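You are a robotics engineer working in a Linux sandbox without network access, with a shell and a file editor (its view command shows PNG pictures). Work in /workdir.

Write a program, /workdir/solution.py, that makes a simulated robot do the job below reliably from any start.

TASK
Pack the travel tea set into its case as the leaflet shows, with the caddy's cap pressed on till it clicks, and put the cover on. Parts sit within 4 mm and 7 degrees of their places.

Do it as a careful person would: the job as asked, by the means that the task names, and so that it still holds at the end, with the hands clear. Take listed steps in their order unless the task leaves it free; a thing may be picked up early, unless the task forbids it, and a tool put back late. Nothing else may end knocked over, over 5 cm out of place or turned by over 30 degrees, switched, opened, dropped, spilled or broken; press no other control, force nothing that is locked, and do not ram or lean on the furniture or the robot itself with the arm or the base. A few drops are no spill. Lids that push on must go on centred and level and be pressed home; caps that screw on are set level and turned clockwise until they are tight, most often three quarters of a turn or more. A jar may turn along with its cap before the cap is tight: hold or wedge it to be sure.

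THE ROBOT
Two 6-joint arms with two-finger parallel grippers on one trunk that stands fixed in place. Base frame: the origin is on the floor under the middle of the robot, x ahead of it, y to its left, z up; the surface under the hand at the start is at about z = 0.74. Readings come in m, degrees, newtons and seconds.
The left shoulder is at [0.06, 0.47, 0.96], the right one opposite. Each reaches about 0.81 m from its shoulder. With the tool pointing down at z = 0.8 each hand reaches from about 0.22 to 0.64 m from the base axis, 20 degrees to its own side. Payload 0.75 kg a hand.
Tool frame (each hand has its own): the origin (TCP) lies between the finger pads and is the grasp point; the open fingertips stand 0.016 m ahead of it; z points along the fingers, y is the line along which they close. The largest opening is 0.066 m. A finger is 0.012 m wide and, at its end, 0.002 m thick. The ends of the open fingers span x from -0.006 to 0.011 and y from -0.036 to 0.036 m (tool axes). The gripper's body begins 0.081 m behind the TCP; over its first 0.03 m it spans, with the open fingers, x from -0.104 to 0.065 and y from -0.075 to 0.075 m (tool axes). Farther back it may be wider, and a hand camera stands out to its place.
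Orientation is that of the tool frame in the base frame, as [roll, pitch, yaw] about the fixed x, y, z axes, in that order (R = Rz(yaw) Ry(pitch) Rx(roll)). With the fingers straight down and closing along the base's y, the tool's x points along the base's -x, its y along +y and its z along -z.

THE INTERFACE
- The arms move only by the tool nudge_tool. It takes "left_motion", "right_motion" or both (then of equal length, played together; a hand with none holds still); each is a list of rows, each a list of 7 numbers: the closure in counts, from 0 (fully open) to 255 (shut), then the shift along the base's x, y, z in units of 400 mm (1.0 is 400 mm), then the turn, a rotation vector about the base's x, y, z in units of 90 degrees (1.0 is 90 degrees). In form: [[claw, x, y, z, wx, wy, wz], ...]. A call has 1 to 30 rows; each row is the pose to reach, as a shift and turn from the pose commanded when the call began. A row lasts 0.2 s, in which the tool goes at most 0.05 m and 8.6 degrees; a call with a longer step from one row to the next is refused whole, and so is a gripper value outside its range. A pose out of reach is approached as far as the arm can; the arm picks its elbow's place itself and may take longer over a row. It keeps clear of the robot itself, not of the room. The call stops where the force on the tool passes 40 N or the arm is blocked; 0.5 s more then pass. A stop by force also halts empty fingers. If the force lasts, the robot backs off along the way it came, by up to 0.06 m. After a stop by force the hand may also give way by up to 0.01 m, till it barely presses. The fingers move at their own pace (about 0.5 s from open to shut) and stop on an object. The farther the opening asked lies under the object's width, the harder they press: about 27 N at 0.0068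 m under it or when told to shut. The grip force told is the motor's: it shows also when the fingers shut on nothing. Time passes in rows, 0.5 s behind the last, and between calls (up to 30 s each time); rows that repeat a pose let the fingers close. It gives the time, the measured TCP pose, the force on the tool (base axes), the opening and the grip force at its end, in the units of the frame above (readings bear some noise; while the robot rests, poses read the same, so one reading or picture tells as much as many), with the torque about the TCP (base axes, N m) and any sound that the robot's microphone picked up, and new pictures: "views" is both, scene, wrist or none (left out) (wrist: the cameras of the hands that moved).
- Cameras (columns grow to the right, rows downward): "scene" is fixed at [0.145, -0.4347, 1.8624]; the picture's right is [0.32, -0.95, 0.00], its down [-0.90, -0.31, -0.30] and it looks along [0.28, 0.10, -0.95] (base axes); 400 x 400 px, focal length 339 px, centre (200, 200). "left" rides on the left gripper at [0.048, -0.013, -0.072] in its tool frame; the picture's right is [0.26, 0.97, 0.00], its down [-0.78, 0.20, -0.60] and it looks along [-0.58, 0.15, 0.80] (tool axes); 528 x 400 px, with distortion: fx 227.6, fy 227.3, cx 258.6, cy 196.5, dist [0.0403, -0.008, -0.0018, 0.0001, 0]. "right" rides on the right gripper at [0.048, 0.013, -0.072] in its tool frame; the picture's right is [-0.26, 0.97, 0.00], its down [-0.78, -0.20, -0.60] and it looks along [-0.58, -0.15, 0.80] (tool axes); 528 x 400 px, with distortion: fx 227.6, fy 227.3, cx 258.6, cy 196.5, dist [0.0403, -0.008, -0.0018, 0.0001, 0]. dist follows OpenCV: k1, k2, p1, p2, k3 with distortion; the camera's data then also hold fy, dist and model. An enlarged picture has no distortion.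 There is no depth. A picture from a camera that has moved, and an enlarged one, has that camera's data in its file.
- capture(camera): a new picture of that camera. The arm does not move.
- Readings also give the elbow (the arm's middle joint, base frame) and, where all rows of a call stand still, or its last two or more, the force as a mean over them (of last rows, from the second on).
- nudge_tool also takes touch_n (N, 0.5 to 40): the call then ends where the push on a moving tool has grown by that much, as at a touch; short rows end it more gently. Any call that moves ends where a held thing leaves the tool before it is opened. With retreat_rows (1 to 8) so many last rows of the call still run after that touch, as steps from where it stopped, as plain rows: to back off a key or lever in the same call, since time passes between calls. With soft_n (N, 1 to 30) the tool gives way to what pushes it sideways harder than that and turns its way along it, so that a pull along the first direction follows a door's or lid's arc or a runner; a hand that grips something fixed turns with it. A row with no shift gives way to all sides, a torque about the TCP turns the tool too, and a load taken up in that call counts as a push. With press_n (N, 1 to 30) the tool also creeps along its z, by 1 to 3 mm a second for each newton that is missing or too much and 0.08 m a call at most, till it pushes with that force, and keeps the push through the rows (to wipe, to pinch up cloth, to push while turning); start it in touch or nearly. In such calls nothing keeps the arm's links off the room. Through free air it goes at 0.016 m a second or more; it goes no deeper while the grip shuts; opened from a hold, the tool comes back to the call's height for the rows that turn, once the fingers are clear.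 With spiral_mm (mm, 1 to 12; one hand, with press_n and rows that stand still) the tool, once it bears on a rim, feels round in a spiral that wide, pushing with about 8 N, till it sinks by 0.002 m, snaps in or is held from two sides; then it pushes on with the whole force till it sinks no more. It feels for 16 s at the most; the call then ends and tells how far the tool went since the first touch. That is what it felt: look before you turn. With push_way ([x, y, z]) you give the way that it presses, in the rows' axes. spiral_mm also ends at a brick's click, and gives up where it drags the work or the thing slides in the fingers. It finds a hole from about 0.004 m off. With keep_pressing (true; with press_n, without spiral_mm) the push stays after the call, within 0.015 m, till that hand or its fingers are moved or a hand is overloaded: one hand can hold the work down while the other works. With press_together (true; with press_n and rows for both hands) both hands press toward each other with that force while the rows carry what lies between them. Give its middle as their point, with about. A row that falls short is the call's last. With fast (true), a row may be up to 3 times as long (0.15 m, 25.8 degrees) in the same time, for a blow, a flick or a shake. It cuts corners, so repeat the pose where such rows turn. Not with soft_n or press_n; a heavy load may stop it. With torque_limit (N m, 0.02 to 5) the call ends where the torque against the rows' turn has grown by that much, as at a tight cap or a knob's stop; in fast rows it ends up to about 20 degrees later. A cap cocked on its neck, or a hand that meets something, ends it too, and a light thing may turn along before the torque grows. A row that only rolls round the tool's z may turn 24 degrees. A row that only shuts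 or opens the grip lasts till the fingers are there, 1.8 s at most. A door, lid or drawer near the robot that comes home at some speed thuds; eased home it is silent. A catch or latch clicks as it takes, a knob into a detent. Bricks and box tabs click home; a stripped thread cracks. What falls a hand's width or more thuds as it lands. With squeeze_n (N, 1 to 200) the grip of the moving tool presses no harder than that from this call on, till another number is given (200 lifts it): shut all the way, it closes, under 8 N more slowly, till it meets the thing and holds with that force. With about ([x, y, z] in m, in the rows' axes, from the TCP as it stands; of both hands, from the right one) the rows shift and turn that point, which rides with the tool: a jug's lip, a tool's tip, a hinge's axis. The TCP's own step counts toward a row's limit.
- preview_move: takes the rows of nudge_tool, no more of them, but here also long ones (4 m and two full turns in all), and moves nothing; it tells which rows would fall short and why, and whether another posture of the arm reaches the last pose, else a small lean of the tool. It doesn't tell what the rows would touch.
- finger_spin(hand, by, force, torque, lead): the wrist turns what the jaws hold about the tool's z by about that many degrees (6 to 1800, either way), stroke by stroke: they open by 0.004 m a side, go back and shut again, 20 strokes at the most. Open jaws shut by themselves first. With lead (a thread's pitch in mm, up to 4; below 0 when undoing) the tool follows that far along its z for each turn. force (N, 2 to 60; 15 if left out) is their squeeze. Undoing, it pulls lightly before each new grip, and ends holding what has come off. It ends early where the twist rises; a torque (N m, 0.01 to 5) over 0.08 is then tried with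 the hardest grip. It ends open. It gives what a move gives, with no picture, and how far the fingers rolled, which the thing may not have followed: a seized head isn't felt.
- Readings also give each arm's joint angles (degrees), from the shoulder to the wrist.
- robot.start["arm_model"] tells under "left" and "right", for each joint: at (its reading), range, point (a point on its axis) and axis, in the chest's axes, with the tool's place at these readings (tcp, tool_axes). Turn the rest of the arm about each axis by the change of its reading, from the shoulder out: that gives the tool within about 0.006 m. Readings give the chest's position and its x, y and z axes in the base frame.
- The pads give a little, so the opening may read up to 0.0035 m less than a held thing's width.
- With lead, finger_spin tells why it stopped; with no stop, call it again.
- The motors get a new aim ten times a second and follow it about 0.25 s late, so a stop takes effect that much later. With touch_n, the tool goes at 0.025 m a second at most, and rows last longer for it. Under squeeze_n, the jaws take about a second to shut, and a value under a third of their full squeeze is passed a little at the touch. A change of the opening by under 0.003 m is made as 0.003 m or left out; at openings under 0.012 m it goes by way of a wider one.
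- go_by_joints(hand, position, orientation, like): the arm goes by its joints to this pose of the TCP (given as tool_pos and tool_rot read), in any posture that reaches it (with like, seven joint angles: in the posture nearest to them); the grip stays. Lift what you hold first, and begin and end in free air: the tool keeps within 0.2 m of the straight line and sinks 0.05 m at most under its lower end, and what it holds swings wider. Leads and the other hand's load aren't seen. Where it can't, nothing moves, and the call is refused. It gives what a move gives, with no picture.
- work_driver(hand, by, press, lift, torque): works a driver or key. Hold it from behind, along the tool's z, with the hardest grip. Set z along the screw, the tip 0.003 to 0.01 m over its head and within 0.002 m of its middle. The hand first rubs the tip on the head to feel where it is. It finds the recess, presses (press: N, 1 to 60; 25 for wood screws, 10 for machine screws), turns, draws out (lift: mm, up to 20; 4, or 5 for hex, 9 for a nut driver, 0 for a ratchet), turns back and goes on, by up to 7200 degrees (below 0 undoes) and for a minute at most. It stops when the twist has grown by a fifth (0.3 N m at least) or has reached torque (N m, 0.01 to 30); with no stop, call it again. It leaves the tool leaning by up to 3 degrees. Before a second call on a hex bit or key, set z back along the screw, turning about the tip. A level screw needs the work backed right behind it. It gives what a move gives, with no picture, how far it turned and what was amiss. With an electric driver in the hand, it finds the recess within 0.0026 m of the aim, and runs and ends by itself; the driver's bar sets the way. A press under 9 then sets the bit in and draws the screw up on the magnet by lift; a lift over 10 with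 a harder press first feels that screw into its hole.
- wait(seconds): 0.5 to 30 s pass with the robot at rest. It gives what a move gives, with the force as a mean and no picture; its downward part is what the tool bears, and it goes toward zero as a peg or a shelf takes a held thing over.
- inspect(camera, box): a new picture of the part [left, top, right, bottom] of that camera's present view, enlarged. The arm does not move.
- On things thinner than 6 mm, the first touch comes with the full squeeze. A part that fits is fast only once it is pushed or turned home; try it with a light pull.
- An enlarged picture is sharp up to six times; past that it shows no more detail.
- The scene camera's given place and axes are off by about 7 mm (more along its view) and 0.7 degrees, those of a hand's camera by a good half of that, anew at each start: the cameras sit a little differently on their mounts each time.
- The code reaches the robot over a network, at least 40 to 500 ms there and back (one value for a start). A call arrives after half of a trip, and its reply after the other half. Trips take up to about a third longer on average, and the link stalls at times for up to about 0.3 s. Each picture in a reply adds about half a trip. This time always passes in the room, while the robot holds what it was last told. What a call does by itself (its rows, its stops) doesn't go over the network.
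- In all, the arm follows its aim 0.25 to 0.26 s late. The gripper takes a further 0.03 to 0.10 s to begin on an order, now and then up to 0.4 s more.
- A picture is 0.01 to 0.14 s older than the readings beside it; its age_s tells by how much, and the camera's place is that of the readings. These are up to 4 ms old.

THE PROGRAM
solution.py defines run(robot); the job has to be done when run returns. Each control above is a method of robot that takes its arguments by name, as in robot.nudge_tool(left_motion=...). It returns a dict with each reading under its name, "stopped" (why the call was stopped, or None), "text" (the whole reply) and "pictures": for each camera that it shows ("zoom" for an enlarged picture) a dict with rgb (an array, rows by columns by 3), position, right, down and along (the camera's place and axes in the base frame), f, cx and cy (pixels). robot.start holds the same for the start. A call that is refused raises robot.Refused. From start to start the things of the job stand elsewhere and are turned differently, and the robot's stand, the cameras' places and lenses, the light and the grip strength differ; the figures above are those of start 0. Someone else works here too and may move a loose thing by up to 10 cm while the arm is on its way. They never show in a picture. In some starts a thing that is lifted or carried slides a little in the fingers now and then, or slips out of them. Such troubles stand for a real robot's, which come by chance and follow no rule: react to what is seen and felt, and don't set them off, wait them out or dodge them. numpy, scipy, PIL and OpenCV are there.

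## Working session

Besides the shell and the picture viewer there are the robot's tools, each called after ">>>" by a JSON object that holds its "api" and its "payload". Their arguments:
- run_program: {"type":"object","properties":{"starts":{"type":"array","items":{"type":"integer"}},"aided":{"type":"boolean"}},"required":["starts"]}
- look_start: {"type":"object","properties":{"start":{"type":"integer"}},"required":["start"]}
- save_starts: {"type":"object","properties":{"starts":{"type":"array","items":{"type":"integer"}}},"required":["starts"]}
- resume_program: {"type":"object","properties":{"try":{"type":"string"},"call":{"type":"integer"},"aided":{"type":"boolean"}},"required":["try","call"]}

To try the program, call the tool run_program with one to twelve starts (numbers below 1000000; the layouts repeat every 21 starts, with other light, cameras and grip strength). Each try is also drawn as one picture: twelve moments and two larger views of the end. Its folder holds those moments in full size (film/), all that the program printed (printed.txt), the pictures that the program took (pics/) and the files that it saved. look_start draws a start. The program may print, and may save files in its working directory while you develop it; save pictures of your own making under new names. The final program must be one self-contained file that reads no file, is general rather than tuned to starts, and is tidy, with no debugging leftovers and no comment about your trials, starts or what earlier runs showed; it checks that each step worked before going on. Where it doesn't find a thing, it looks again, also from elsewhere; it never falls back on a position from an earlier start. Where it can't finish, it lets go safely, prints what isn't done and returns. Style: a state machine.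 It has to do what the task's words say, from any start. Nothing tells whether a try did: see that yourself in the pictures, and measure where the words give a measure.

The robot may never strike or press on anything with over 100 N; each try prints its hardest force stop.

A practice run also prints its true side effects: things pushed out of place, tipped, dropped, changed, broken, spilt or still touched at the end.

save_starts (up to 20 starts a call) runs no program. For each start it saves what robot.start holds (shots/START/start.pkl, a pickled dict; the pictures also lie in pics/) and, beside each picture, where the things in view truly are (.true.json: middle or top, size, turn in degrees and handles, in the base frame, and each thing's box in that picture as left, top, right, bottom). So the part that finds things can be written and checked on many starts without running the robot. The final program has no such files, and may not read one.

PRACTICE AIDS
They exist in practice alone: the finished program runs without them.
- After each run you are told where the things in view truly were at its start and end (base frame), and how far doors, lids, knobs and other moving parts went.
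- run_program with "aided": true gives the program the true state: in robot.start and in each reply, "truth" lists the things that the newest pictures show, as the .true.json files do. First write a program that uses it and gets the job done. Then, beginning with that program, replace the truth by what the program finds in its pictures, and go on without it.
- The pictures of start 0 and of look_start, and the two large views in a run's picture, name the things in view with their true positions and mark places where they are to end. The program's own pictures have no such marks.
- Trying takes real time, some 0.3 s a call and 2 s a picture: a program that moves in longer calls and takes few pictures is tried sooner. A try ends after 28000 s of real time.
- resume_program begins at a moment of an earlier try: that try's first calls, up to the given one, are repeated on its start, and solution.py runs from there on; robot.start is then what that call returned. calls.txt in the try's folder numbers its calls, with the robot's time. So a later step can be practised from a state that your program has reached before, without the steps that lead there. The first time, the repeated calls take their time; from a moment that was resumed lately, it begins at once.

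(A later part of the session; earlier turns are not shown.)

```bash
cd /workdir && ls -la . src tools exp && wc -l src/*.py
```

```text
.:
total 88
drwxr-xr-x 10 agent agent  4096 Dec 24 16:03 .
drwxr-xr-x 22 root  root   4096 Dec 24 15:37 ..
-rw-r--r--  1 agent agent   304 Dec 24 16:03 build.py
drwxr-xr-x  2 agent agent  4096 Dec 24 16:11 exp
drwxr-xr-x  2 agent agent  4096 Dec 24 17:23 out
drwxr-xr-x  2 agent agent  4096 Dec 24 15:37 pics
drwxr-xr-x 32 agent agent  4096 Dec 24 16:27 runs
drwxr-xr-x 23 agent agent  4096 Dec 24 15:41 shots
-rw-r--r--  1 agent agent 33243 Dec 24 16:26 solution.py
drwxr-xr-x  2 agent agent  4096 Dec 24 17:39 src
drwxr-xr-x  3 agent agent  4096 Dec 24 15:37 start0
drwxr-xr-x  2 agent agent  4096 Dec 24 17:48 tools

exp:
total 24
drwxr-xr-x  2 agent agent 4096 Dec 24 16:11 .
drwxr-xr-x 10 agent agent 4096 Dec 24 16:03 ..
-rw-r--r--  1 agent agent 2770 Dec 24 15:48 base.py
-rw-r--r--  1 agent agent 1012 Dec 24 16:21 creep.py
-rw-r--r--  1 agent agent  520 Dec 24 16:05 log.py
-rw-r--r--  1 agent agent 1965 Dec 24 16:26 survey.py

src:
total 84
drwxr-xr-x  2 agent agent  4096 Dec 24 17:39 .
drwxr-xr-x 10 agent agent  4096 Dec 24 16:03 ..
-rw-r--r--  1 agent agent  5169 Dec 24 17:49 a_core.py
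-rw-r--r--  1 agent agent 13046 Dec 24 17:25 b_shapes.py
-rw-r--r--  1 agent agent 12347 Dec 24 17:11 c_view.py
-rw-r--r--  1 agent agent  4028 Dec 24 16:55 d_map.py
-rw-r--r--  1 agent agent  6601 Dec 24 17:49 e_arm.py
-rw-r--r--  1 agent agent 10405 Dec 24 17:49 f_find.py
-rw-r--r--  1 agent agent 10161 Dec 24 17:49 g_plan.py

tools:
total 236
drwxr-xr-x  2 agent agent  4096 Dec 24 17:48 .
drwxr-xr-x 10 agent agent  4096 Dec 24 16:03 ..
-rw-r--r--  1 agent agent  1031 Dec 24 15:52 cal1.py
-rw-r--r--  1 agent agent  2047 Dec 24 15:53 cal2.py
-rw-r--r--  1 agent agent  1747 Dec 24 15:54 cal3.py
-rw-r--r--  1 agent agent  1188 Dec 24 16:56 d1.py
-rw-r--r--  1 agent agent   747 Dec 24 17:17 d2.py
-rw-r--r--  1 agent agent  1240 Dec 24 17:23 d3.py
-rw-r--r--  1 agent agent  3340 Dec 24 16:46 dev.py
-rw-r--r--  1 agent agent   148 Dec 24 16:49 ed.py
-rw-r--r--  1 agent agent   486 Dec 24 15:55 fr1.py
-rw-r--r--  1 agent agent   895 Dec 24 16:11 fr2.py
-rw-r--r--  1 agent agent   662 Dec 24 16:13 fr3.py
-rw-r--r--  1 agent agent   663 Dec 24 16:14 fr4.py
-rw-r--r--  1 agent agent   597 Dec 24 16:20 fr5.py
-rw-r--r--  1 agent agent  1332 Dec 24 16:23 fr6.py
-rw-r--r--  1 agent agent   549 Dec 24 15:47 geo0.py
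-rw-r--r--  1 agent agent  1657 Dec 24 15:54 kin0.py
-rw-r--r--  1 agent agent   396 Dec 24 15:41 mont.py
-rw-r--r--  1 agent agent  1507 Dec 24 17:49 p1.py
-rw-r--r--  1 agent agent  1302 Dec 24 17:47 p2.py
-rw-r--r--  1 agent agent  1025 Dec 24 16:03 prof1.py
-rw-r--r--  1 agent agent   149 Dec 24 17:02 prof2.py
-rw-r--r--  1 agent agent   586 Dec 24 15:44 show.py
-rw-r--r--  1 agent agent 61757 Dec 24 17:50 sol.py
-rw-r--r--  1 agent agent   957 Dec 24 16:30 t1.py
-rw-r--r--  1 agent agent   690 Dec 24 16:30 t2.py
-rw-r--r--  1 agent agent  2848 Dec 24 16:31 t3.py
-rw-r--r--  1 agent agent  1555 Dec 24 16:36 t4.py
-rw-r--r--  1 agent agent  1014 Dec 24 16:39 t5.py
-rw-r--r--  1 agent agent  2045 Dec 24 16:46 t6.py
-rw-r--r--  1 agent agent   868 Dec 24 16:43 t7.py
-rw-r--r--  1 agent agent  2029 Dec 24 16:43 t8.py
-rw-r--r--  1 agent agent   280 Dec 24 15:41 truth.py
-rw-r--r--  1 agent agent   483 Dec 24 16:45 v1.py
-rw-r--r--  1 agent agent  1045 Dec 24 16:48 v2.py
-rw-r--r--  1 agent agent  2272 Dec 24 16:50 v3.py
-rw-r--r--  1 agent agent  1223 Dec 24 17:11 v4.py
-rw-r--r--  1 agent agent   949 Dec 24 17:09 v5.py
-rw-r--r--  1 agent agent  1687 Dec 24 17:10 v6.py
-rw-r--r--  1 agent agent  1050 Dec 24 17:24 v7.py
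-rw-r--r--  1 agent agent   340 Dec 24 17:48 v8.py
-rw-r--r--  1 agent agent  4616 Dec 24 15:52 vis0.py
  138 src/a_core.py
  237 src/b_shapes.py
  226 src/c_view.py
   75 src/d_map.py
  129 src/e_arm.py
  195 src/f_find.py
  190 src/g_plan.py
 1190 total
```

```bash
cd /workdir && cat src/a_core.py src/b_shapes.py
```

```text
"""Pack the travel tea set into its case in the leaflet's order and put the cover on.

The hand cameras fit the edges of known shapes. The same fits calibrate both arms, so that
things can be set down to about a millimetre. A state machine (see Job) takes each part from
where it lies to its place, by way of a free spot on the table where one arm cannot do both.
"""
import functools
import itertools

import cv2
import numpy as np
from scipy.linalg import block_diag
from scipy.spatial import ConvexHull
from scipy.spatial.transform import Rotation

MM = 1e-3
DEG = np.pi / 180
UP = np.array([0.0, 0.0, 1.0])
HANDS = ("left", "right")
inv = np.linalg.inv
norm = np.linalg.norm


# ---------------------------------------------------------------- poses

def pose(rotation=None, position=(0.0, 0.0, 0.0)):
    """A 4 x 4 pose, or a stack of them."""
    rotation = np.eye(3) if rotation is None else np.asarray(rotation)
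    position = np.asarray(position, float)
    T = np.zeros(np.broadcast_shapes(rotation.shape[:-2], position.shape[:-1]) + (4, 4))
    T[..., :3, :3], T[..., :3, 3], T[..., 3, 3] = rotation, position, 1.0
    return T


def turn(axis, angle):
    """Rotation about the x, y or z axis (0, 1, 2) by an angle or an array of angles."""
    c, s = np.cos(angle), np.sin(angle)
    i, j = (axis + 1) % 3, (axis + 2) % 3
    R = np.zeros(np.shape(angle) + (3, 3))
    R[..., axis, axis], R[..., i, i], R[..., j, j], R[..., j, i], R[..., i, j] = 1.0, c, c, s, -s
    return R


def exp6(x):
    return pose(Rotation.from_rotvec(x[..., 3:]).as_matrix(), x[..., :3])


def log6(T):
    return np.r_[T[:3, 3], Rotation.from_matrix(T[:3, :3]).as_rotvec()]


def apply(T, points):
    return points @ np.swapaxes(T[..., :3, :3], -1, -2) + (T[..., None, :3, 3] if T.ndim > 2 else T[:3, 3])


def shifted(T, by):
    T = T.copy()
    T[..., :3, 3] += by
    return T


def unit(v):
    return v / (norm(v, axis=-1, keepdims=True) + 1e-12)


def heading(T):
    return np.arctan2(T[1, 0], T[0, 0])


def lean(T):
    """Angle between a pose's z axis and the vertical."""
    return np.arccos(np.clip(T[..., 2, 2], -1.0, 1.0))


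def levelled(T):
    """The pose after the smallest turn that sets its z axis upright."""
    axis = np.cross(T[:3, 2], UP)
    axis = unit(axis) if norm(axis) > 1e-9 else T[:3, 0]
    return pose(Rotation.from_rotvec(axis * lean(T)).as_matrix() @ T[:3, :3], T[:3, 3])


def pointing(azimuth, tilt=0.0, roll=0.0):
    """Tool rotation with the fingers leaning from straight down toward an azimuth."""
    return turn(2, azimuth) @ turn(1, np.pi - tilt) @ turn(2, roll)


def between(A, B, count):
    """Poses on the straight way from A to B, A left out."""
    share = np.arange(1, count + 1)[:, None] / count
    rotvec = Rotation.from_matrix(B[:3, :3] @ A[:3, :3].T).as_rotvec()
    return pose(Rotation.from_rotvec(share * rotvec).as_matrix() @ A[:3, :3],
                A[:3, 3] + share * (B[:3, 3] - A[:3, 3]))


def spread(shift, tilt, spin=None, rise=None):
    """Standard deviations of a pose in its own axes, from millimetres and degrees."""
    return np.array([shift * MM, shift * MM, (shift if rise is None else rise) * MM,
                     tilt * DEG, tilt * DEG, (tilt if spin is None else spin) * DEG])


# ---------------------------------------------------------------- arm kinematics

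UPPER_ARM, FOREARM, HAND_LENGTH, ELBOW_SET = 0.30594, 0.3, 0.1997, np.arctan2(0.06, 0.3)
REACH = 0.6
JOINT_LOW = np.array([-110, -70, 20, -110, 14, -168]) * DEG
JOINT_HIGH = np.array([110, 69.5, 160, 110, 120, 168]) * DEG


def chain(base, q):
    """Tool pose, joint axes and points on them for waist, shoulder, elbow and three wrist angles."""
    q = np.moveaxis(np.asarray(q), -1, 0)
    shoulder, waist = base[:3, 3], base[:3, :3] @ turn(2, q[0])
    elbow = shoulder + UPPER_ARM * (waist @ turn(1, q[1] + ELBOW_SET))[..., 2]
    forearm = waist @ turn(1, q[1] + q[2])
    wrist = elbow + FOREARM * forearm[..., 2]
    rolled = forearm @ turn(2, q[3])
    R = rolled @ turn(1, q[4]) @ turn(2, q[5])
    axes = [waist[..., 2], waist[..., 1], waist[..., 1], forearm[..., 2], rolled[..., 1], R[..., 2]]
    points = [shoulder + 0 * elbow, shoulder + 0 * elbow, elbow, wrist, wrist, wrist]
    return pose(R, wrist + HAND_LENGTH * R[..., 2]), np.stack(axes, -2), np.stack(points, -2)


def joints(base, T):
    """Elbow-up joint angles for tool poses, and whether each pose is within reach."""
    T = inv(base) @ T
    R = T[..., :3, :3]
    d = T[..., :3, 3] - HAND_LENGTH * R[..., 2]
    far = norm(d, axis=-1)
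    waist = np.arctan2(d[..., 1], d[..., 0])
    bend = np.arccos(np.clip((far ** 2 - UPPER_ARM ** 2 - FOREARM ** 2) / (2 * UPPER_ARM * FOREARM), -1, 1))
    upper = (np.arctan2(norm(d[..., :2], axis=-1), d[..., 2])
             - np.arctan2(FOREARM * np.sin(bend), UPPER_ARM + FOREARM * np.cos(bend)))
    M = np.swapaxes(turn(2, waist) @ turn(1, upper + bend), -1, -2) @ R
    q = np.stack([waist, upper - ELBOW_SET, bend + ELBOW_SET, np.arctan2(M[..., 1, 2], M[..., 0, 2]),
                  np.arccos(np.clip(M[..., 2, 2], -1, 1)), np.arctan2(M[..., 2, 1], -M[..., 2, 0])], -1)
    return q, far < REACH


# ---------------------------------------------------------------- shapes (given in millimetres)

class Convex:
    """A convex solid: the hull of 3-D corners, or an (r, z) profile turned about the z axis."""

    def __init__(self, corners):
        corners = np.array(corners, float) * MM
        self.round = corners.shape[1] == 2
        if self.round:
            a = np.arange(64) * np.pi / 32
            r, z = corners[:, :1], corners[:, 1:]
            self.points = np.stack([r * np.cos(a), r * np.sin(a), z + 0 * a], -1).reshape(-1, 3)
            corners = np.r_[corners, corners * [-1, 1]]
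        else:
            self.points = corners
        planes = np.unique(ConvexHull(corners).equations.round(7), axis=0)
        self.planes = planes[planes[:, 0] >= 0] if self.round else planes

    def gap(self, P):
        """Distance of points from the surface, negative inside."""
        if self.round:
            P = np.stack([np.hypot(P[..., 0], P[..., 1]), P[..., 2]], -1)
        return (P @ self.planes[:, :-1].T + self.planes[:, -1]).max(-1)

    def outline(self, eye, count):
        """Points and tangents of the silhouette as seen from an eye."""
        rays = self.points - eye
        along = unit(rays.mean(0))
        across = unit(np.cross(along, [0.31, 0.57, 0.76]))
        flat = rays @ np.stack([across, np.cross(along, across)], 1) / np.maximum(rays @ along, MM)[:, None]
        ring = cv2.convexHull((flat * 1000).astype(np.float32), returnPoints=False)[:, 0]
        ring = np.r_[ring, ring[0]]
        length = np.r_[0, np.cumsum(norm(np.diff(flat[ring], axis=0), axis=1))]
        at = (np.arange(count) + 0.5) / count * length[-1]
        i = np.searchsorted(length, at) - 1
        a, b = self.points[ring[i]], self.points[ring[i + 1]]
        return a + ((at - length[i]) / (length[i + 1] - length[i]))[:, None] * (b - a), unit(b - a)


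def box(x, y, z):
    return Convex(list(itertools.product(x, y, z)))


def circle(r, z, count=40, centre=(0, 0), ridge=0.0):
    """Edge samples: point, tangent, and the half width of a bright band (0 for a plain edge)."""
    a = (np.arange(count) + 0.5) * 2 * np.pi / count
    c, s, o = np.cos(a), np.sin(a), np.zeros(count)
    return np.stack([(centre[0] + r * c) * MM, (centre[1] + r * s) * MM, o + z * MM, -s, c, o, o + ridge * MM], 1)


def line(a, b, step=6.0):
    a, b = np.array(a, float), np.array(b, float)
    count = max(2, int(norm(b - a) / step))
    share = (np.arange(count)[:, None] + 0.5) / count
    return np.c_[(a + share * (b - a)) * MM, np.tile(np.r_[unit(b - a), 0.0], (count, 1))]


def rectangle(x, y, z, step=6.0, centre=(0, 0)):
    corners = [(centre[0] + i * x, centre[1] + j * y, z) for i, j in ((-1, -1), (1, -1), (1, 1), (-1, 1))]
    return np.concatenate([line(corners[k - 1], corners[k], step) for k in range(4)])


def band(r, z, out, up, *paints, count=16, centre=(0, 0)):
    """A colour patch: points on a circle, their normals, and the paints that they may show."""
    rows = circle(r, z, count, centre)
    return rows[:, :3], unit(np.c_[out * rows[:, 4], -out * rows[:, 3], np.full(count, up)]), paints


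def spots(points, *paints, normal=UP):
    """A colour patch of single points."""
    points = np.array(list(points), float) * MM
    return points, np.tile(normal, (len(points), 1)), paints


def frame(x, y, z, *paints, step=40.0, out=0.0):
    """A colour patch along a rectangle."""
    rows = rectangle(x, y, z, step)
    return rows[:, :3], unit(np.c_[out * rows[:, 4], -out * rows[:, 3], np.ones(len(rows))]), paints


class Shape:
    """Convex pieces, the edges drawn on them, the silhouettes that are edges too (piece or None for
    the whole, samples, lowest and highest z), and the colour patches. The rims of a thing that
    has fallen over are not lit, so plain edges then stand in for the bright bands."""

    def __init__(self, pieces, edges=(), outlines=(), patches=()):
        self.pieces, self.patches, self.round = pieces, patches, pieces[0].round
        self.points = np.concatenate([piece.points for piece in pieces])
        self.outlines = [(Convex(self.points / MM) if i is None else pieces[i], *rest) for i, *rest in outlines]
        self.edges = np.concatenate(edges) if edges else np.zeros((0, 7))
        self.plain = self.edges.copy()
        self.plain[:, :2] -= 0.8 * self.plain[:, 6:] * unit(self.plain[:, :2])
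        self.plain[:, 6] = 0
        low, high = self.points.min(0), self.points.max(0)
        self.middle, self.height = (low + high) / 2, high[2]
        self.corners = np.array([self.middle] + list(itertools.product(*zip(low, high))))
        self.size = norm(self.points - self.middle, axis=1).max()
        self.radius = norm(self.points[:, :2], axis=1).max()

    def gap(self, P):
        return np.min([piece.gap(P) for piece in self.pieces], axis=0)


# A colour is log green, log red less that, and log blue less that, all against the fingers' grey.
TINTS = np.float32([[0, 1, 0], [1, -1, -1], [0, 0, 1]])
PAINTS = {name: np.float32(values) for name, values in {
    "table": (1.0, -0.12, -0.07, 0.22, 0.025, 0.025), "wood": (1.35, 0.165, -0.32, 0.17, 0.035, 0.065),
    "foam": (1.1, 0.03, -0.01, 0.15, 0.02, 0.02), "paper": (1.58, 0.0, 0.0, 0.14, 0.025, 0.025),
    "wicker": (1.05, 0.2, -0.33, 0.22, 0.045, 0.07), "cloth": (0.7, 0.25, -0.1, 0.36, 0.27, 0.2),
    "handle": (0.6, 0.2, -0.1, 0.29, 0.06, 0.055), "rim": (1.46, 0.02, -0.085, 0.15, 0.035, 0.035),
    "green": (1.04, -0.06, -0.24, 0.12, 0.04, 0.04), "green inside": (0.92, -0.15, -0.15, 0.16, 0.025, 0.025),
    "blue": (0.42, -0.06, 0.21, 0.17, 0.08, 0.08), "blue inside": (0.9, -0.05, 0.025, 0.15, 0.015, 0.02),
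    "white": (1.08, 0.04, -0.09, 0.14, 0.055, 0.05), "white inside": (0.95, 0.0, -0.018, 0.16, 0.015, 0.02),
    "black": (0.0, 0.19, -0.3, 0.22, 0.04, 0.06), "black inside": (-0.35, 0.2, -0.18, 0.25, 0.075, 0.09),
    "clay": (0.2, 0.56, -0.29, 0.12, 0.04, 0.04), "clay inside": (-0.4, 0.51, -0.17, 0.22, 0.1, 0.075),
    "cream": (1.19, 0.085, -0.21, 0.12, 0.025, 0.03), "cream inside": (0.68, 0.05, -0.175, 0.24, 0.022, 0.045),
    "foil": (1.25, 0.1, -0.4, 0.29, 0.055, 0.13), "label": (0.1, 0.85, -0.28, 0.2, 0.13, 0.075),
    "tin": (1.45, 0.0, -0.025, 0.24, 0.03, 0.032), "tin side": (0.58, 0.16, -0.3, 0.15, 0.1, 0.1),
    "steel": (1.55, -0.025, 0.015, 0.23, 0.03, 0.03), "steel inside": (0.92, -0.03, 0.055, 0.25, 0.016, 0.02),
    "mesh": (0.72, 0.08, -0.2, 0.16, 0.1, 0.09), "lid": (0.87, 0.335, -0.09, 0.12, 0.04, 0.04),
    "scoop": (0.56, 0.28, -0.33, 0.18, 0.05, 0.11),
}.items()}
PAINTS.update({name + " lit": (values + np.float32([0.25, 0, 0, 0.15, 0.01, 0.01])) for name, values in PAINTS.items()})
GROUND = ("table", "wood")


def vessel(profile, rim, inside, outside):
    top, wide = profile[-1][1], max(r for r, _ in profile)
    return Shape([Convex(profile)], [circle(rim, top, 56, ridge=1.6)], [(0, 64, 3.0, top - 4.0)],
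                 [band(0.6 * rim, top, 0, 1, inside, count=8), band(rim, top, 0, 1, "rim"),
                  band(wide - 1, np.tile([0.35, 0.55, 0.75], 10) * top, 1, -0.2, outside, count=30), band(wide + 8, 0, 1, 0.3, *GROUND)])


def cup(inside, outside):
    return vessel([(14, 0), (18.3, 4.5), (20.6, 9), (22, 15), (23.4, 33.4)], 22.07, inside, outside)


PARTS = {
    "scoop": Shape(
        [Convex([(x, side * y, z) for x in (-53, 53) for y, z in part])
         for side in (-1, 1) for part in ([(0, 0), (4, 0.6), (8, 3.4), (6.2, 5), (0, 2.4)],
                                          [(8, 3.4), (10.3, 7), (11, 11), (11, 15), (8.3, 15), (8.3, 10), (6.2, 5)])],
        [line((-52, y, 14.8), (52, y, 14.8), 4) for y in (-8.3, 8.3)]
        + [line((x, side * a[0], a[1]), (x, side * b[0], b[1]), 2) for x in (-53, 53) for side in (-1, 1)
           for a, b in (((0, 2.4), (6.2, 5)), ((6.2, 5), (8.3, 10)))],
        [(None, 90, -1, 14.5)],
        [spots(itertools.product(range(-30, 31, 12), (-5, 5), [8]), "scoop"),
         spots(itertools.product((-47, 47), (-5, 0, 5), [6]), "scoop"), frame(62, 21, 4, *GROUND, step=14, out=0.5)]),
    "green cup": cup("green inside", "green"),
    "blue cup": cup("blue inside", "blue"),
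    "white cup": cup("white inside", "white"),
    "black cup": cup("black inside", "black"),
    "pot": vessel([(21, 0), (27.7, 6), (29.6, 11), (30, 17), (29.6, 30), (28.5, 45.3)], 27.3, "clay inside", "clay"),
    "pitcher": vessel([(19, 0), (24.4, 6), (26.4, 11), (27, 17), (26.4, 35), (25.2, 59.5)], 24.05, "cream inside", "cream"),
    "caddy": Shape(
        [Convex([(21.5, 0), (22.5, 1), (22.5, 50), (21.5, 51)]), Convex([(20, 51), (20, 61.5), (18.5, 63)])],
        [circle(18.7, 63), circle(22.5, 44.7), circle(22.5, 2)], [(0, 56, 8, 49), (1, 40, 54, 61)],
        [band(12, 63, 0, 1, "foil"), band(22.5, 36, 1, 0, "label"), band(22.5, 14, 1, 0, "label"),
         band(31, 0, 1, 0.3, *GROUND)]),
    "cap": Shape(
        [Convex([(23, 0), (23, 14.5), (21.5, 16)])], [circle(21.3, 16, 56)], [(0, 56, -1, 14)],
        [band(18, 16, 0, 1, "tin"), band(8, 16, 0, 1, "tin", count=6), band(23, 7, 1, 0, "tin side"),
         band(31, 0, 1, 0.6, *GROUND)]),
    "infuser": Shape(
        [Convex([(27, 28), (27, 37)]), Convex([(21, 0), (23, 2), (23, 28)])],
        [circle(25.3, 37, 56, ridge=1.8)], [(0, 56, 27, 36), (1, 48, -1, 27)],
        [band(14, 37, 0, 1, "steel inside", count=8), band(25, 37, 0, 1, "steel"), band(23, 14, 1, -0.4, "mesh"),
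         band(34, 0, 1, 0.3, *GROUND)]),
    "lid": Shape(
        [Convex([(26.5, 6), (27.6, 7.5), (27.2, 9), (18, 12), (7, 14)]),
         Convex([(7.3, 13), (8, 24.5), (6.3, 27)]), Convex([(21, 0), (21, 6)])],
        [], [(0, 72, 0, 30)],
        [band(23, 10, 0, 1, "lid"), band(12, 13, 0, 1, "lid", count=8), band(36, 2, 1, 0.8, *GROUND)]),
}

FOAM, FLOOR = 26.0, 7.0
POCKETS = {"green cup": (-102, -24.1, 22.7), "blue cup": (-34, -24.1, 22.7), "white cup": (34, -24.1, 22.7),
           "black cup": (102, -24.1, 22.7), "pot": (-88, 46.9, 30.9), "pitcher": (5, 46.9, 27.95),
           "caddy": (92, 46.9, 23.4)}
SLOT = (0, -71.8)
CASE = Shape(
    [box((-138.5, 138.5), (-93.5, 93.5), (0, FOAM)), box((-146, 146), (-101, 101), (0, FLOOR))],
    [circle(r, FOAM, 32, (x, y)) for x, y, r in POCKETS.values()]
    + [rectangle(54.06, 12.1, FOAM, centre=SLOT), rectangle(134.75, 89.25, FOAM)], [],
    [spots(itertools.product(range(-120, 121, 60), (-70, 8), [FOAM]), "foam"), frame(124, 82, FOAM, "foam"),
     spots([(x + i, y + j, FLOOR + 4) for x, y, _ in list(POCKETS.values())[4:] for i, j in ((-7, 0), (7, 0), (0, 7), (0, -7))], "wood"),
     frame(166, 121, 0, *GROUND, out=0.5)])
COVER = Shape(
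    [box((-144.1, 144.1), (-99.2, 99.2), (0, 86.8)), box((-54.2, 54.2), (-7.7, 7.7), (107, 118)),
     box((-46, 46), (-5, 5), (86.8, 107))],
    [rectangle(144.1, 99.2, 86.8, 8)], [(0, 150, -1, 86), (1, 60, 100, 130)],
    [frame(130, 85, 87, "wood", step=70), spots([(x, 0, 116) for x in range(-36, 37, 12)], "handle"),
     frame(165, 120, 0, "table", out=3.0), frame(80, 50, 87, "wood")])
BOARD = Shape(
    [box((-140, 140), (-160, 160), (0, 8))], [], [(0, 200, -1, 30)],
    [frame(128, 148, 8, "wood"), frame(154, 174, 0, "table", out=0.3)])
BASKET = Shape(
    [Convex([(i * x, j * y, z) for i in (-1, 1) for j in (-1, 1) for x, y, z in ((200, 135, 0), (205, 140, 77))]),
     Convex([(i * x, j * y, z) for i in (-1, 1) for j in (-1, 1) for x, y, z in ((195, 130, 77), (170, 60, 138))])],
    [], [], [frame(199, 134, 72, "wicker"), frame(175, 110, 40, "wicker", "cloth"), frame(222, 157, 0, "table", out=2.0)])
LEAFLET = Shape(
    [Convex([(x, y, z) for y in (-210, 210) for x, z in ((-96.5, 0), (96.5, 0), (0, 265))])], [], [],
    [spots([(-96.5 + 0.364 * z, y, z) for y in range(-195, 196, 30) for z in (8, 50)], "paper", normal=(-0.94, 0, 0.34)),
     spots([(-96.5 + 0.364 * z, y, z) for y in (-200, 200) for z in range(20, 200, 30)], "paper", normal=(-0.94, 0, 0.34)),
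     spots([(-108, y, 0) for y in range(-200, 201, 25)] + [(x, y, 0) for x in (-90, -70) for y in (-230, 230)], "table")])

PAD_X, TIP = 2.4, 17.0


def fingers(width):
    """Both fingers of a gripper that is open by a width (m), in the tool frame."""
    def corner(x, y, z):
        return PAD_X + x, side * (width / MM / 2 + y), z

    pieces, edges = [], []
    for side in (-1, 1):
        pieces.append(Convex([corner(s * x, y, z) for s in (-1, 1) for x, y, z in (
            (5.1, 0, TIP), (5.1, 2.5, TIP), (13.5, 17.5, -21), (27, 6, -47), (19, 25, -47), (22, 8, -75), (20, 27, -75))]))
        edges += [line(corner(4, 0, TIP), corner(-4, 0, TIP), 1.0), line(corner(5.1, 2.5, TIP), corner(13.45, 17.5, -21), 2.5),
                  line(corner(-5.1, 0, TIP), corner(-24.85, 5.5, -41), 3.5)]
    return Shape(pieces, edges)


class Body:
    """A thing in the room."""

    def __init__(self, name, shape, T):
        self.name, self.shape, self.T = name, shape, T

    @property
    def middle(self):
        return apply(self.T, self.shape.middle)

    def gap(self, P):
        return self.shape.gap(apply(inv(self.T), P))
```

```bash
cd /workdir && cat src/c_view.py src/d_map.py
```

```text
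# ---------------------------------------------------------------- pictures and edge fitting

GAMMA = 2.2


def camera_pose(picture):
    u, _, v = np.linalg.svd(np.stack([picture["right"], picture["down"], picture["along"]], 1))
    return pose(u @ v, picture["position"])


def read(image, uv):
    if uv.ndim == 2:
        return read(image, uv[None])[0]
    uv = uv.astype(np.float32)
    return cv2.remap(image, uv[..., 0], uv[..., 1], cv2.INTER_LINEAR)


class Shot:
    """A hand camera's picture, with the joint readings and the opening that go with it."""

    def __init__(self, arm, picture):
        self.arm, self.fingers, self.play, self.cached = arm, fingers(arm.width), np.zeros(6), (None, None)
        self.q = joints(arm.given_base, camera_pose(picture) @ inv(arm.given_mount))[0]
        self.focal = np.float32([picture["f"], picture["fy"]])
        self.centre = np.float32([picture["cx"], picture["cy"]]) - 0.5
        self.distortion = np.float32(picture["dist"])
        self.light = cv2.GaussianBlur(picture["rgb"].astype(np.float32) ** GAMMA, (0, 0), 0.7)
        self.colour, self.paints = np.log(self.light ** (1 / GAMMA) + 12) @ TINTS, {}
        self.open = np.zeros(self.light.shape[:2], np.uint8)
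        self.open[2:-2, 2:-2] = 255

    @property
    def tool(self):
        q = self.q + self.arm.offset + self.play
        key = q.tobytes() + self.arm.base.tobytes()
        if key != self.cached[0]:
            self.cached = key, chain(self.arm.base, q)[0]
        return self.cached[1]

    @property
    def camera(self):
        return self.tool @ self.arm.mount

    def mask_fingers(self):
        """Leave out the pixels that the fingers hide, and take their grey as the colour reference."""
        mask = np.zeros_like(self.open)
        for piece in self.fingers.pieces:
            hull = cv2.convexHull(self.pixels(apply(inv(self.arm.mount), piece.points)).astype(np.float32))
            cv2.fillConvexPoly(mask, np.round(hull).astype(np.int32), 255)
        inside = self.colour[cv2.erode(mask, np.ones((9, 9))) > 0]
        self.colour -= np.median(inside[inside[:, 0] <= np.percentile(inside[:, 0], 75)], axis=0)
        self.open[cv2.dilate(mask, np.ones((7, 7))) > 0] = 0

    def painted(self, paints):
        """A picture of how well each pixel fits any of some paints (0 to 255)."""
        for name in set(paints) - set(self.paints):
            off = np.square((self.colour - PAINTS[name][:3]) / PAINTS[name][3:]) @ np.float32([1, 1, 1]) / 7
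            self.paints[name] = (255 / (1 + off * off * off)).astype(np.uint8)
        return functools.reduce(np.maximum, (self.paints[name] for name in paints))

    def pixels(self, P):
        """Pixel places of points given in the camera's frame."""
        depth = np.maximum(P[..., 2], MM)
        x, y = np.clip(P[..., 0] / depth, -9, 9), np.clip(P[..., 1] / depth, -9, 9)
        k1, k2, p1, p2, k3 = self.distortion
        r = np.minimum(x * x + y * y, 3.0)
        gain = 1 + r * (k1 + r * (k2 + r * k3)) + 2 * p1 * y + 2 * p2 * x
        return np.stack([x * gain + p2 * r, y * gain + p1 * r], -1) * self.focal + self.centre

    def shows(self, points):
        """Which points of the room lie in the open part of the picture."""
        uv = self.pixels(apply(inv(self.camera), points)).round().astype(int)
        return self.open[np.clip(uv[..., 1], 0, len(self.open) - 1), np.clip(uv[..., 0], 0, len(self.open[0]) - 1)] > 0

    def samples(self, shape, T, others):
        """A shape's visible drawn edges, and its silhouettes where they keep clear of those."""
        camera, fallen = self.camera, lean(T) > 35 * DEG
        seen, parts = inv(camera) @ T, [shape.plain if fallen else shape.edges]
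        for piece, count, low, high in shape.outlines:
            P, tangents = piece.outline(inv(seen)[:3, 3], count)
            parts.append(np.c_[P, tangents, np.zeros(count)][fallen | (P[:, 2] > low * MM) & (P[:, 2] < high * MM)])
        rows = np.concatenate(parts)
        some = np.flatnonzero(self.shows(apply(T, rows[:, :3])))
        some = some[~hidden(camera[:3, 3], apply(T, rows[some, :3]), [Body("", shape, T)], -0.6 * MM)]
        P, drawn = apply(seen, rows[some, :3]), some < len(parts[0])
        uv = self.pixels(P)
        apart = norm(uv[:, None] - uv[drawn], axis=2).min(1, initial=np.inf)
        rows = rows[some[drawn | (apart > 3 + 0.4 / np.maximum(P[:, 2], 0.05))]]
        return rows[~hidden(camera[:3, 3], apply(T, rows[:, :3]), others, 1.5 * MM)]

    def edges(self, shape, T, others):
        """A shape's visible edge samples: pixel, normal, band half width, and slope by pose."""
        rows = self.samples(shape, T, others)
        T = inv(self.camera) @ T
        P = apply(T, rows[:, :3])
        uv = self.pixels(P)
        tangent = unit(self.pixels(P + 1e-4 * rows[:, 3:6] @ T[:3, :3].T) - uv)
        normal = np.stack([tangent[:, 1], -tangent[:, 0]], 1)
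        slope = np.stack([((self.pixels(P + 1e-5 * T[:3, k]) - uv) * normal).sum(1) / 1e-5 for k in range(3)], 1)
        return uv, normal, rows[:, 6] * norm(slope, axis=1), np.c_[slope, np.cross(rows[:, :3], slope)]

    def response(self, uv, normal, band, offsets):
        """How much like an edge, or like a bright band, the picture is along each normal."""
        tangent = normal[:, None, ::-1] * [-1, 1]
        at = uv[:, None] + offsets[:, None] * normal[:, None]

        def colours(by):
            there = at + by[:, None, None] * normal[:, None]
            return sum(read(self.light, there + k * tangent) for k in (-1, 0, 1)) / 3

        reach = np.where(band > 0, band * 1.3 + 1.2, 1.0)
        before, after = colours(-reach), colours(reach)
        level = GAMMA * ((before + after).mean(1, keepdims=True) / 2 + 16 ** GAMMA)
        strength = norm((after - before) / level, axis=2)
        if band.any():
            middle = (colours(-0.4 * band) + colours(0.4 * band)) / 2
            rise, fall = (np.maximum((middle - side) / level @ np.float32([0.3, 0.45, 0.75]), 0) for side in (before, after))
            strength = np.where(band[:, None] > 0, np.minimum(rise, fall) + 0.3 * np.sqrt(rise * fall), strength)
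        sides = reach[:, None, None] * normal[:, None]
        return strength * (read(self.open, at - sides) > 250) * (read(self.open, at + sides) > 250)


def hidden(eye, P, bodies, margin):
    """Which points lie behind any of the bodies, grown by a margin, as seen from an eye."""
    result = np.zeros(len(P), bool)
    far = norm(P - eye, axis=1)
    rays = (P - eye) / far[:, None]
    for body in bodies:
        middle = body.middle - eye
        nearest = rays @ middle
        half = np.sqrt(np.maximum((body.shape.size + 3 * MM) ** 2 - (middle @ middle - nearest ** 2), 0))
        end = np.minimum(nearest + half, far - (MM if margin < 0 else 5 * MM))
        some = np.flatnonzero((half > 0) & (end > nearest - half) & ~result)
        if len(some):
            at = end[some, None] - np.linspace(0, 1, 16) ** 1.7 * (end - nearest + half)[some, None]
            result[some] = body.gap(eye + rays[some, None] * at[..., None]).min(1) < margin
    return result


class Fit:
    """A shape's pose from the edges in some shots, searched within sigma of a start pose.

    information is the weight of the result and support the share of edges that agree with it.
    """

    DRAWS = np.random.default_rng(0).normal(size=(600, 6)) * np.linspace(0, 1.3, 600)[:, None] ** 0.5

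    def __init__(self, shots, shape, start, sigma, others=()):
        self.T, self.information, self.support, self.count = start, np.zeros((6, 6)), 0.0, 0
        for search in (2.2, 0.7, 0.0, 0.0):
            seen = [(shot, shot.edges(shape, self.T, others)) for shot in shots]
            seen = [(shot, edges) for shot, edges in seen if len(edges[0]) > 7]
            self.count = sum(len(edges[0]) for _, edges in seen)
            if self.count < 12:
                self.support = 0.0
                return
            J = np.concatenate([edges[3] for _, edges in seen])
            width = np.clip(search * np.percentile(norm(J * sigma, axis=1), 80), 3.0, 30.0)
            offsets = np.arange(-np.ceil(width) - 1, np.ceil(width) + 1.1, 0.5)
            strength = np.concatenate([shot.response(*edges[:3], offsets) for shot, edges in seen]).astype(np.float32)
            x = self._search(strength, offsets, J, sigma * search / 2.2) if width > 3.0 else np.zeros(6)
            self.T = self.T @ exp6(self._refine(strength, offsets, J, sigma, log6(inv(start) @ self.T), x))

    def _search(self, strength, offsets, J, sigma):
        """The small pose change that lays the most samples on edges, by random search."""
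        centre, every = np.zeros(6), np.arange(len(J))
        for scale in (1.0, 0.45, 0.2):
            merit = cv2.GaussianBlur(strength / (strength + 0.15), (0, 1), sigmaX=max(1.0, 0.33 * offsets[-1] * scale))
            trials = centre + self.DRAWS * sigma * scale
            index = np.clip(np.round((trials @ J.T - offsets[0]) * 2).astype(int), 0, len(offsets) - 1)
            centre = trials[(merit[every, index].mean(1) - 0.001 * ((trials / sigma) ** 2).sum(1)).argmax()]
        return centre

    def _refine(self, strength, offsets, J, sigma, strayed, x):
        """Robust least squares on the nearest strong edge of each sample."""
        a, b, c = strength[:, :-2], strength[:, 1:-1], strength[:, 2:]
        peak = np.where((b >= a) & (b > c) & (b > 0.04) & (a > 0) & (c > 0), b / (b + 0.15), 0.0)
        place = offsets[1:-1] + 0.25 * np.clip((a - c) / np.minimum(a - 2 * b + c, -1e-6), -1, 1)
        stiffness, every = np.diag(sigma ** -2.0), np.arange(len(J))
        for tolerance in np.geomspace(max(1.5, offsets[-1] / 5), 1.2, 5):
            miss = place - (J @ x)[:, None]
            best = (peak ** 2 * np.exp(-0.5 * (miss / (1.5 * tolerance)) ** 2)).argmax(1)
            miss, found = miss[every, best], peak[every, best]
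            weight = min(1.0, 60 / len(J)) / 0.5 ** 2 * found / (1 + (miss / tolerance) ** 2) ** 2
            self.information = J.T @ (J * weight[:, None])
            x = x + np.linalg.solve(self.information + stiffness, J.T @ (weight * miss) - stiffness @ (strayed + x))
        self.support = float(np.mean(np.minimum(found / 0.4, 1) * np.exp(-0.5 * miss ** 2)))
        return x


def agreement(shots, patch, poses, others):
    """For each pose, the share of a patch's visible points that show its paint."""
    points, normals, paints, poses = np.float32(patch[0]), np.float32(patch[1]), patch[2], np.float32(poses)
    P, N = apply(poses, points), normals @ np.swapaxes(poses[:, :3, :3], 1, 2)
    middles, size = P.mean(1), norm(points - points.mean(0), axis=1).max()
    agreed, seen = np.zeros((2, len(poses)))
    for shot in shots:
        camera = shot.camera.astype(np.float32)
        C = (middles - camera[:3, 3]) @ camera[:3, :3]
        some = np.flatnonzero((np.abs(C[:, :2]) < C[:, 2:] * [1.2, 0.9] + 1.5 * size).all(1))
        if len(some):
            rays = P[some] - camera[:3, 3]
            far = np.einsum("ijk,ijk->ij", rays, rays)
            facing = -np.einsum("ijk,ijk->ij", rays, N[some]) / np.sqrt(far)
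            uv = shot.pixels((rays.reshape(-1, 3) @ camera[:3, :3]).reshape(rays.shape))
            weight = (read(shot.open, uv) > 250) * np.clip(3 * facing - 0.3, 0, 1) / (0.3 + far / 0.09)
            if others and weight.any():
                weight[weight > 0] *= ~hidden(camera[:3, 3], P[some][weight > 0], others, 1.5 * MM)
            agreed[some] += (weight * read(shot.painted(paints), uv)).mean(1) / 255
            seen[some] += weight.mean(1)
    return (agreed + 0.02) / (seen + 0.08)


def likeness(shots, patches, poses, others=()):
    """For each pose, how well the colours in the shots agree with some patches (0 to 1).
    Of many poses, only the better ones are tried on the later patches."""
    score, left = np.ones(len(poses)), np.arange(len(poses))
    for patch in patches:
        left = left[np.argsort(-score[left])[:max(300, len(left) // 5)]] if patch is not patches[0] else left
        for chunk in np.array_split(left, len(left) // 8000 + 1):
            score[chunk] *= agreement(shots, patch, poses[chunk], others) + 0.05
    result = np.zeros(len(poses))
    result[left] = score[left] ** (1 / len(patches)) - 0.05
    return result


# ---------------------------------------------------------------- the map and the arms' calibration

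JOINT_DOUBT = np.array([1.5, 0.7, 0.7, 3.5, 2.0, 2.0]) * DEG
MOUNT_DOUBT = spread(3.5, 0.45, rise=6.0)
BASE_DOUBT = np.array([5 * MM, 3 * MM, 2.5 * MM, 0.25 * DEG, 0.25 * DEG, 0.25 * DEG])
PLAY_DOUBT = np.array([0.05, 0.07, 0.08, 0.15, 0.15, 0.15]) * DEG
MODEL_DOUBT = spread(0.25, 0.15)


def twists(axes, points, T):
    """How a pose moves, in its own axes, when turned about each of some axes."""
    return np.c_[np.cross(axes, T[:3, 3] - points) @ T[:3, :3], axes @ T[:3, :3]].T


def frame_twists(frame, T):
    """How a pose moves, in its own axes, when shifted along and turned about a frame's axes."""
    slides = np.r_[T[:3, :3].T @ frame[:3, :3], np.zeros((3, 3))]
    return np.c_[slides, twists(frame[:3, :3].T, frame[:3, 3], T)]


def sighting(shot, body, fit):
    """What a fit tells: a body's pose (or, for None, the hand's own) in the camera's frame, and its weight."""
    information = inv(inv(fit.information + 1e-3 * np.eye(6)) + np.diag(MODEL_DOUBT ** 2))
    return shot, body, inv(shot.camera) @ fit.T, information


class Map:
    """A filter over the arms' joint offsets, camera mounts and bases, and the bodies' poses.
    Each of these is a key (owner, attribute) with six numbers of doubt."""

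    def __init__(self, arms):
        self.mean, self.doubt = {}, np.zeros((0, 0))
        for arm in arms:
            for part, sigma in (("offset", JOINT_DOUBT), ("mount", MOUNT_DOUBT), ("base", BASE_DOUBT)):
                self.assume(arm, sigma, part)

    def assume(self, owner, sigma, part="T"):
        """Forget what was known of a key, and take its present value to be right within sigma."""
        self.mean[owner, part] = getattr(owner, part)
        self.doubt = np.pad(self.doubt, (0, 6 * len(self.mean) - len(self.doubt)))
        slot = 6 * list(self.mean).index((owner, part)) + np.arange(6)
        self.doubt[slot], self.doubt[:, slot] = 0.0, 0.0
        self.doubt[slot, slot] = sigma ** 2

    def solve(self, sightings, keep=False):
        """Robust least squares over some sightings. Only with keep do they count from now on."""
        shots = list(dict.fromkeys(entry[0] for entry in sightings))
        mean = {**self.mean, **{(shot, "play"): np.zeros(6) for shot in shots}}
        slot = {key: 6 * i + np.arange(6) for i, key in enumerate(mean)}
        prior = block_diag(inv(self.doubt), *[np.diag(PLAY_DOUBT ** -2.0)] * len(shots))
        for _ in range(3):
            strayed = [log6(inv(value) @ getattr(*key)) if value.ndim == 2 else getattr(*key) - value
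                       for key, value in mean.items()]
            H, g = prior.copy(), prior @ np.concatenate(strayed)
            chains = {shot: chain(shot.arm.base, shot.q + shot.arm.offset + shot.play) for shot in shots}
            for shot, body, seen, information in sightings:
                arm, (tool, axes, points) = shot.arm, chains[shot]
                camera, T = tool @ arm.mount, tool if body is None else body.T
                J = {(arm, "mount"): -frame_twists(camera, T)}
                if body is not None:
                    J[arm, "offset"] = J[shot, "play"] = -twists(axes, points, T)
                    J[arm, "base"], J[body, "T"] = -frame_twists(arm.base, T), np.eye(6)
                index, J = np.concatenate([slot[key] for key in J]), np.hstack(list(J.values()))
                error = log6(inv(camera @ seen) @ T)
                weight = information / np.sqrt(1 + error @ information @ error / 12)
                H[np.ix_(index, index)] += J.T @ weight @ J
                g[index] += J.T @ weight @ error
            for key, step in zip(mean, -np.linalg.solve(H, g).reshape(-1, 6)):
                value = getattr(*key)
                setattr(*key, value @ exp6(step) if value.ndim == 2 else value + step)
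        if keep:
            self.mean = {key: getattr(*key) for key in self.mean}
            self.doubt = inv(H)[:len(self.doubt), :len(self.doubt)]
```

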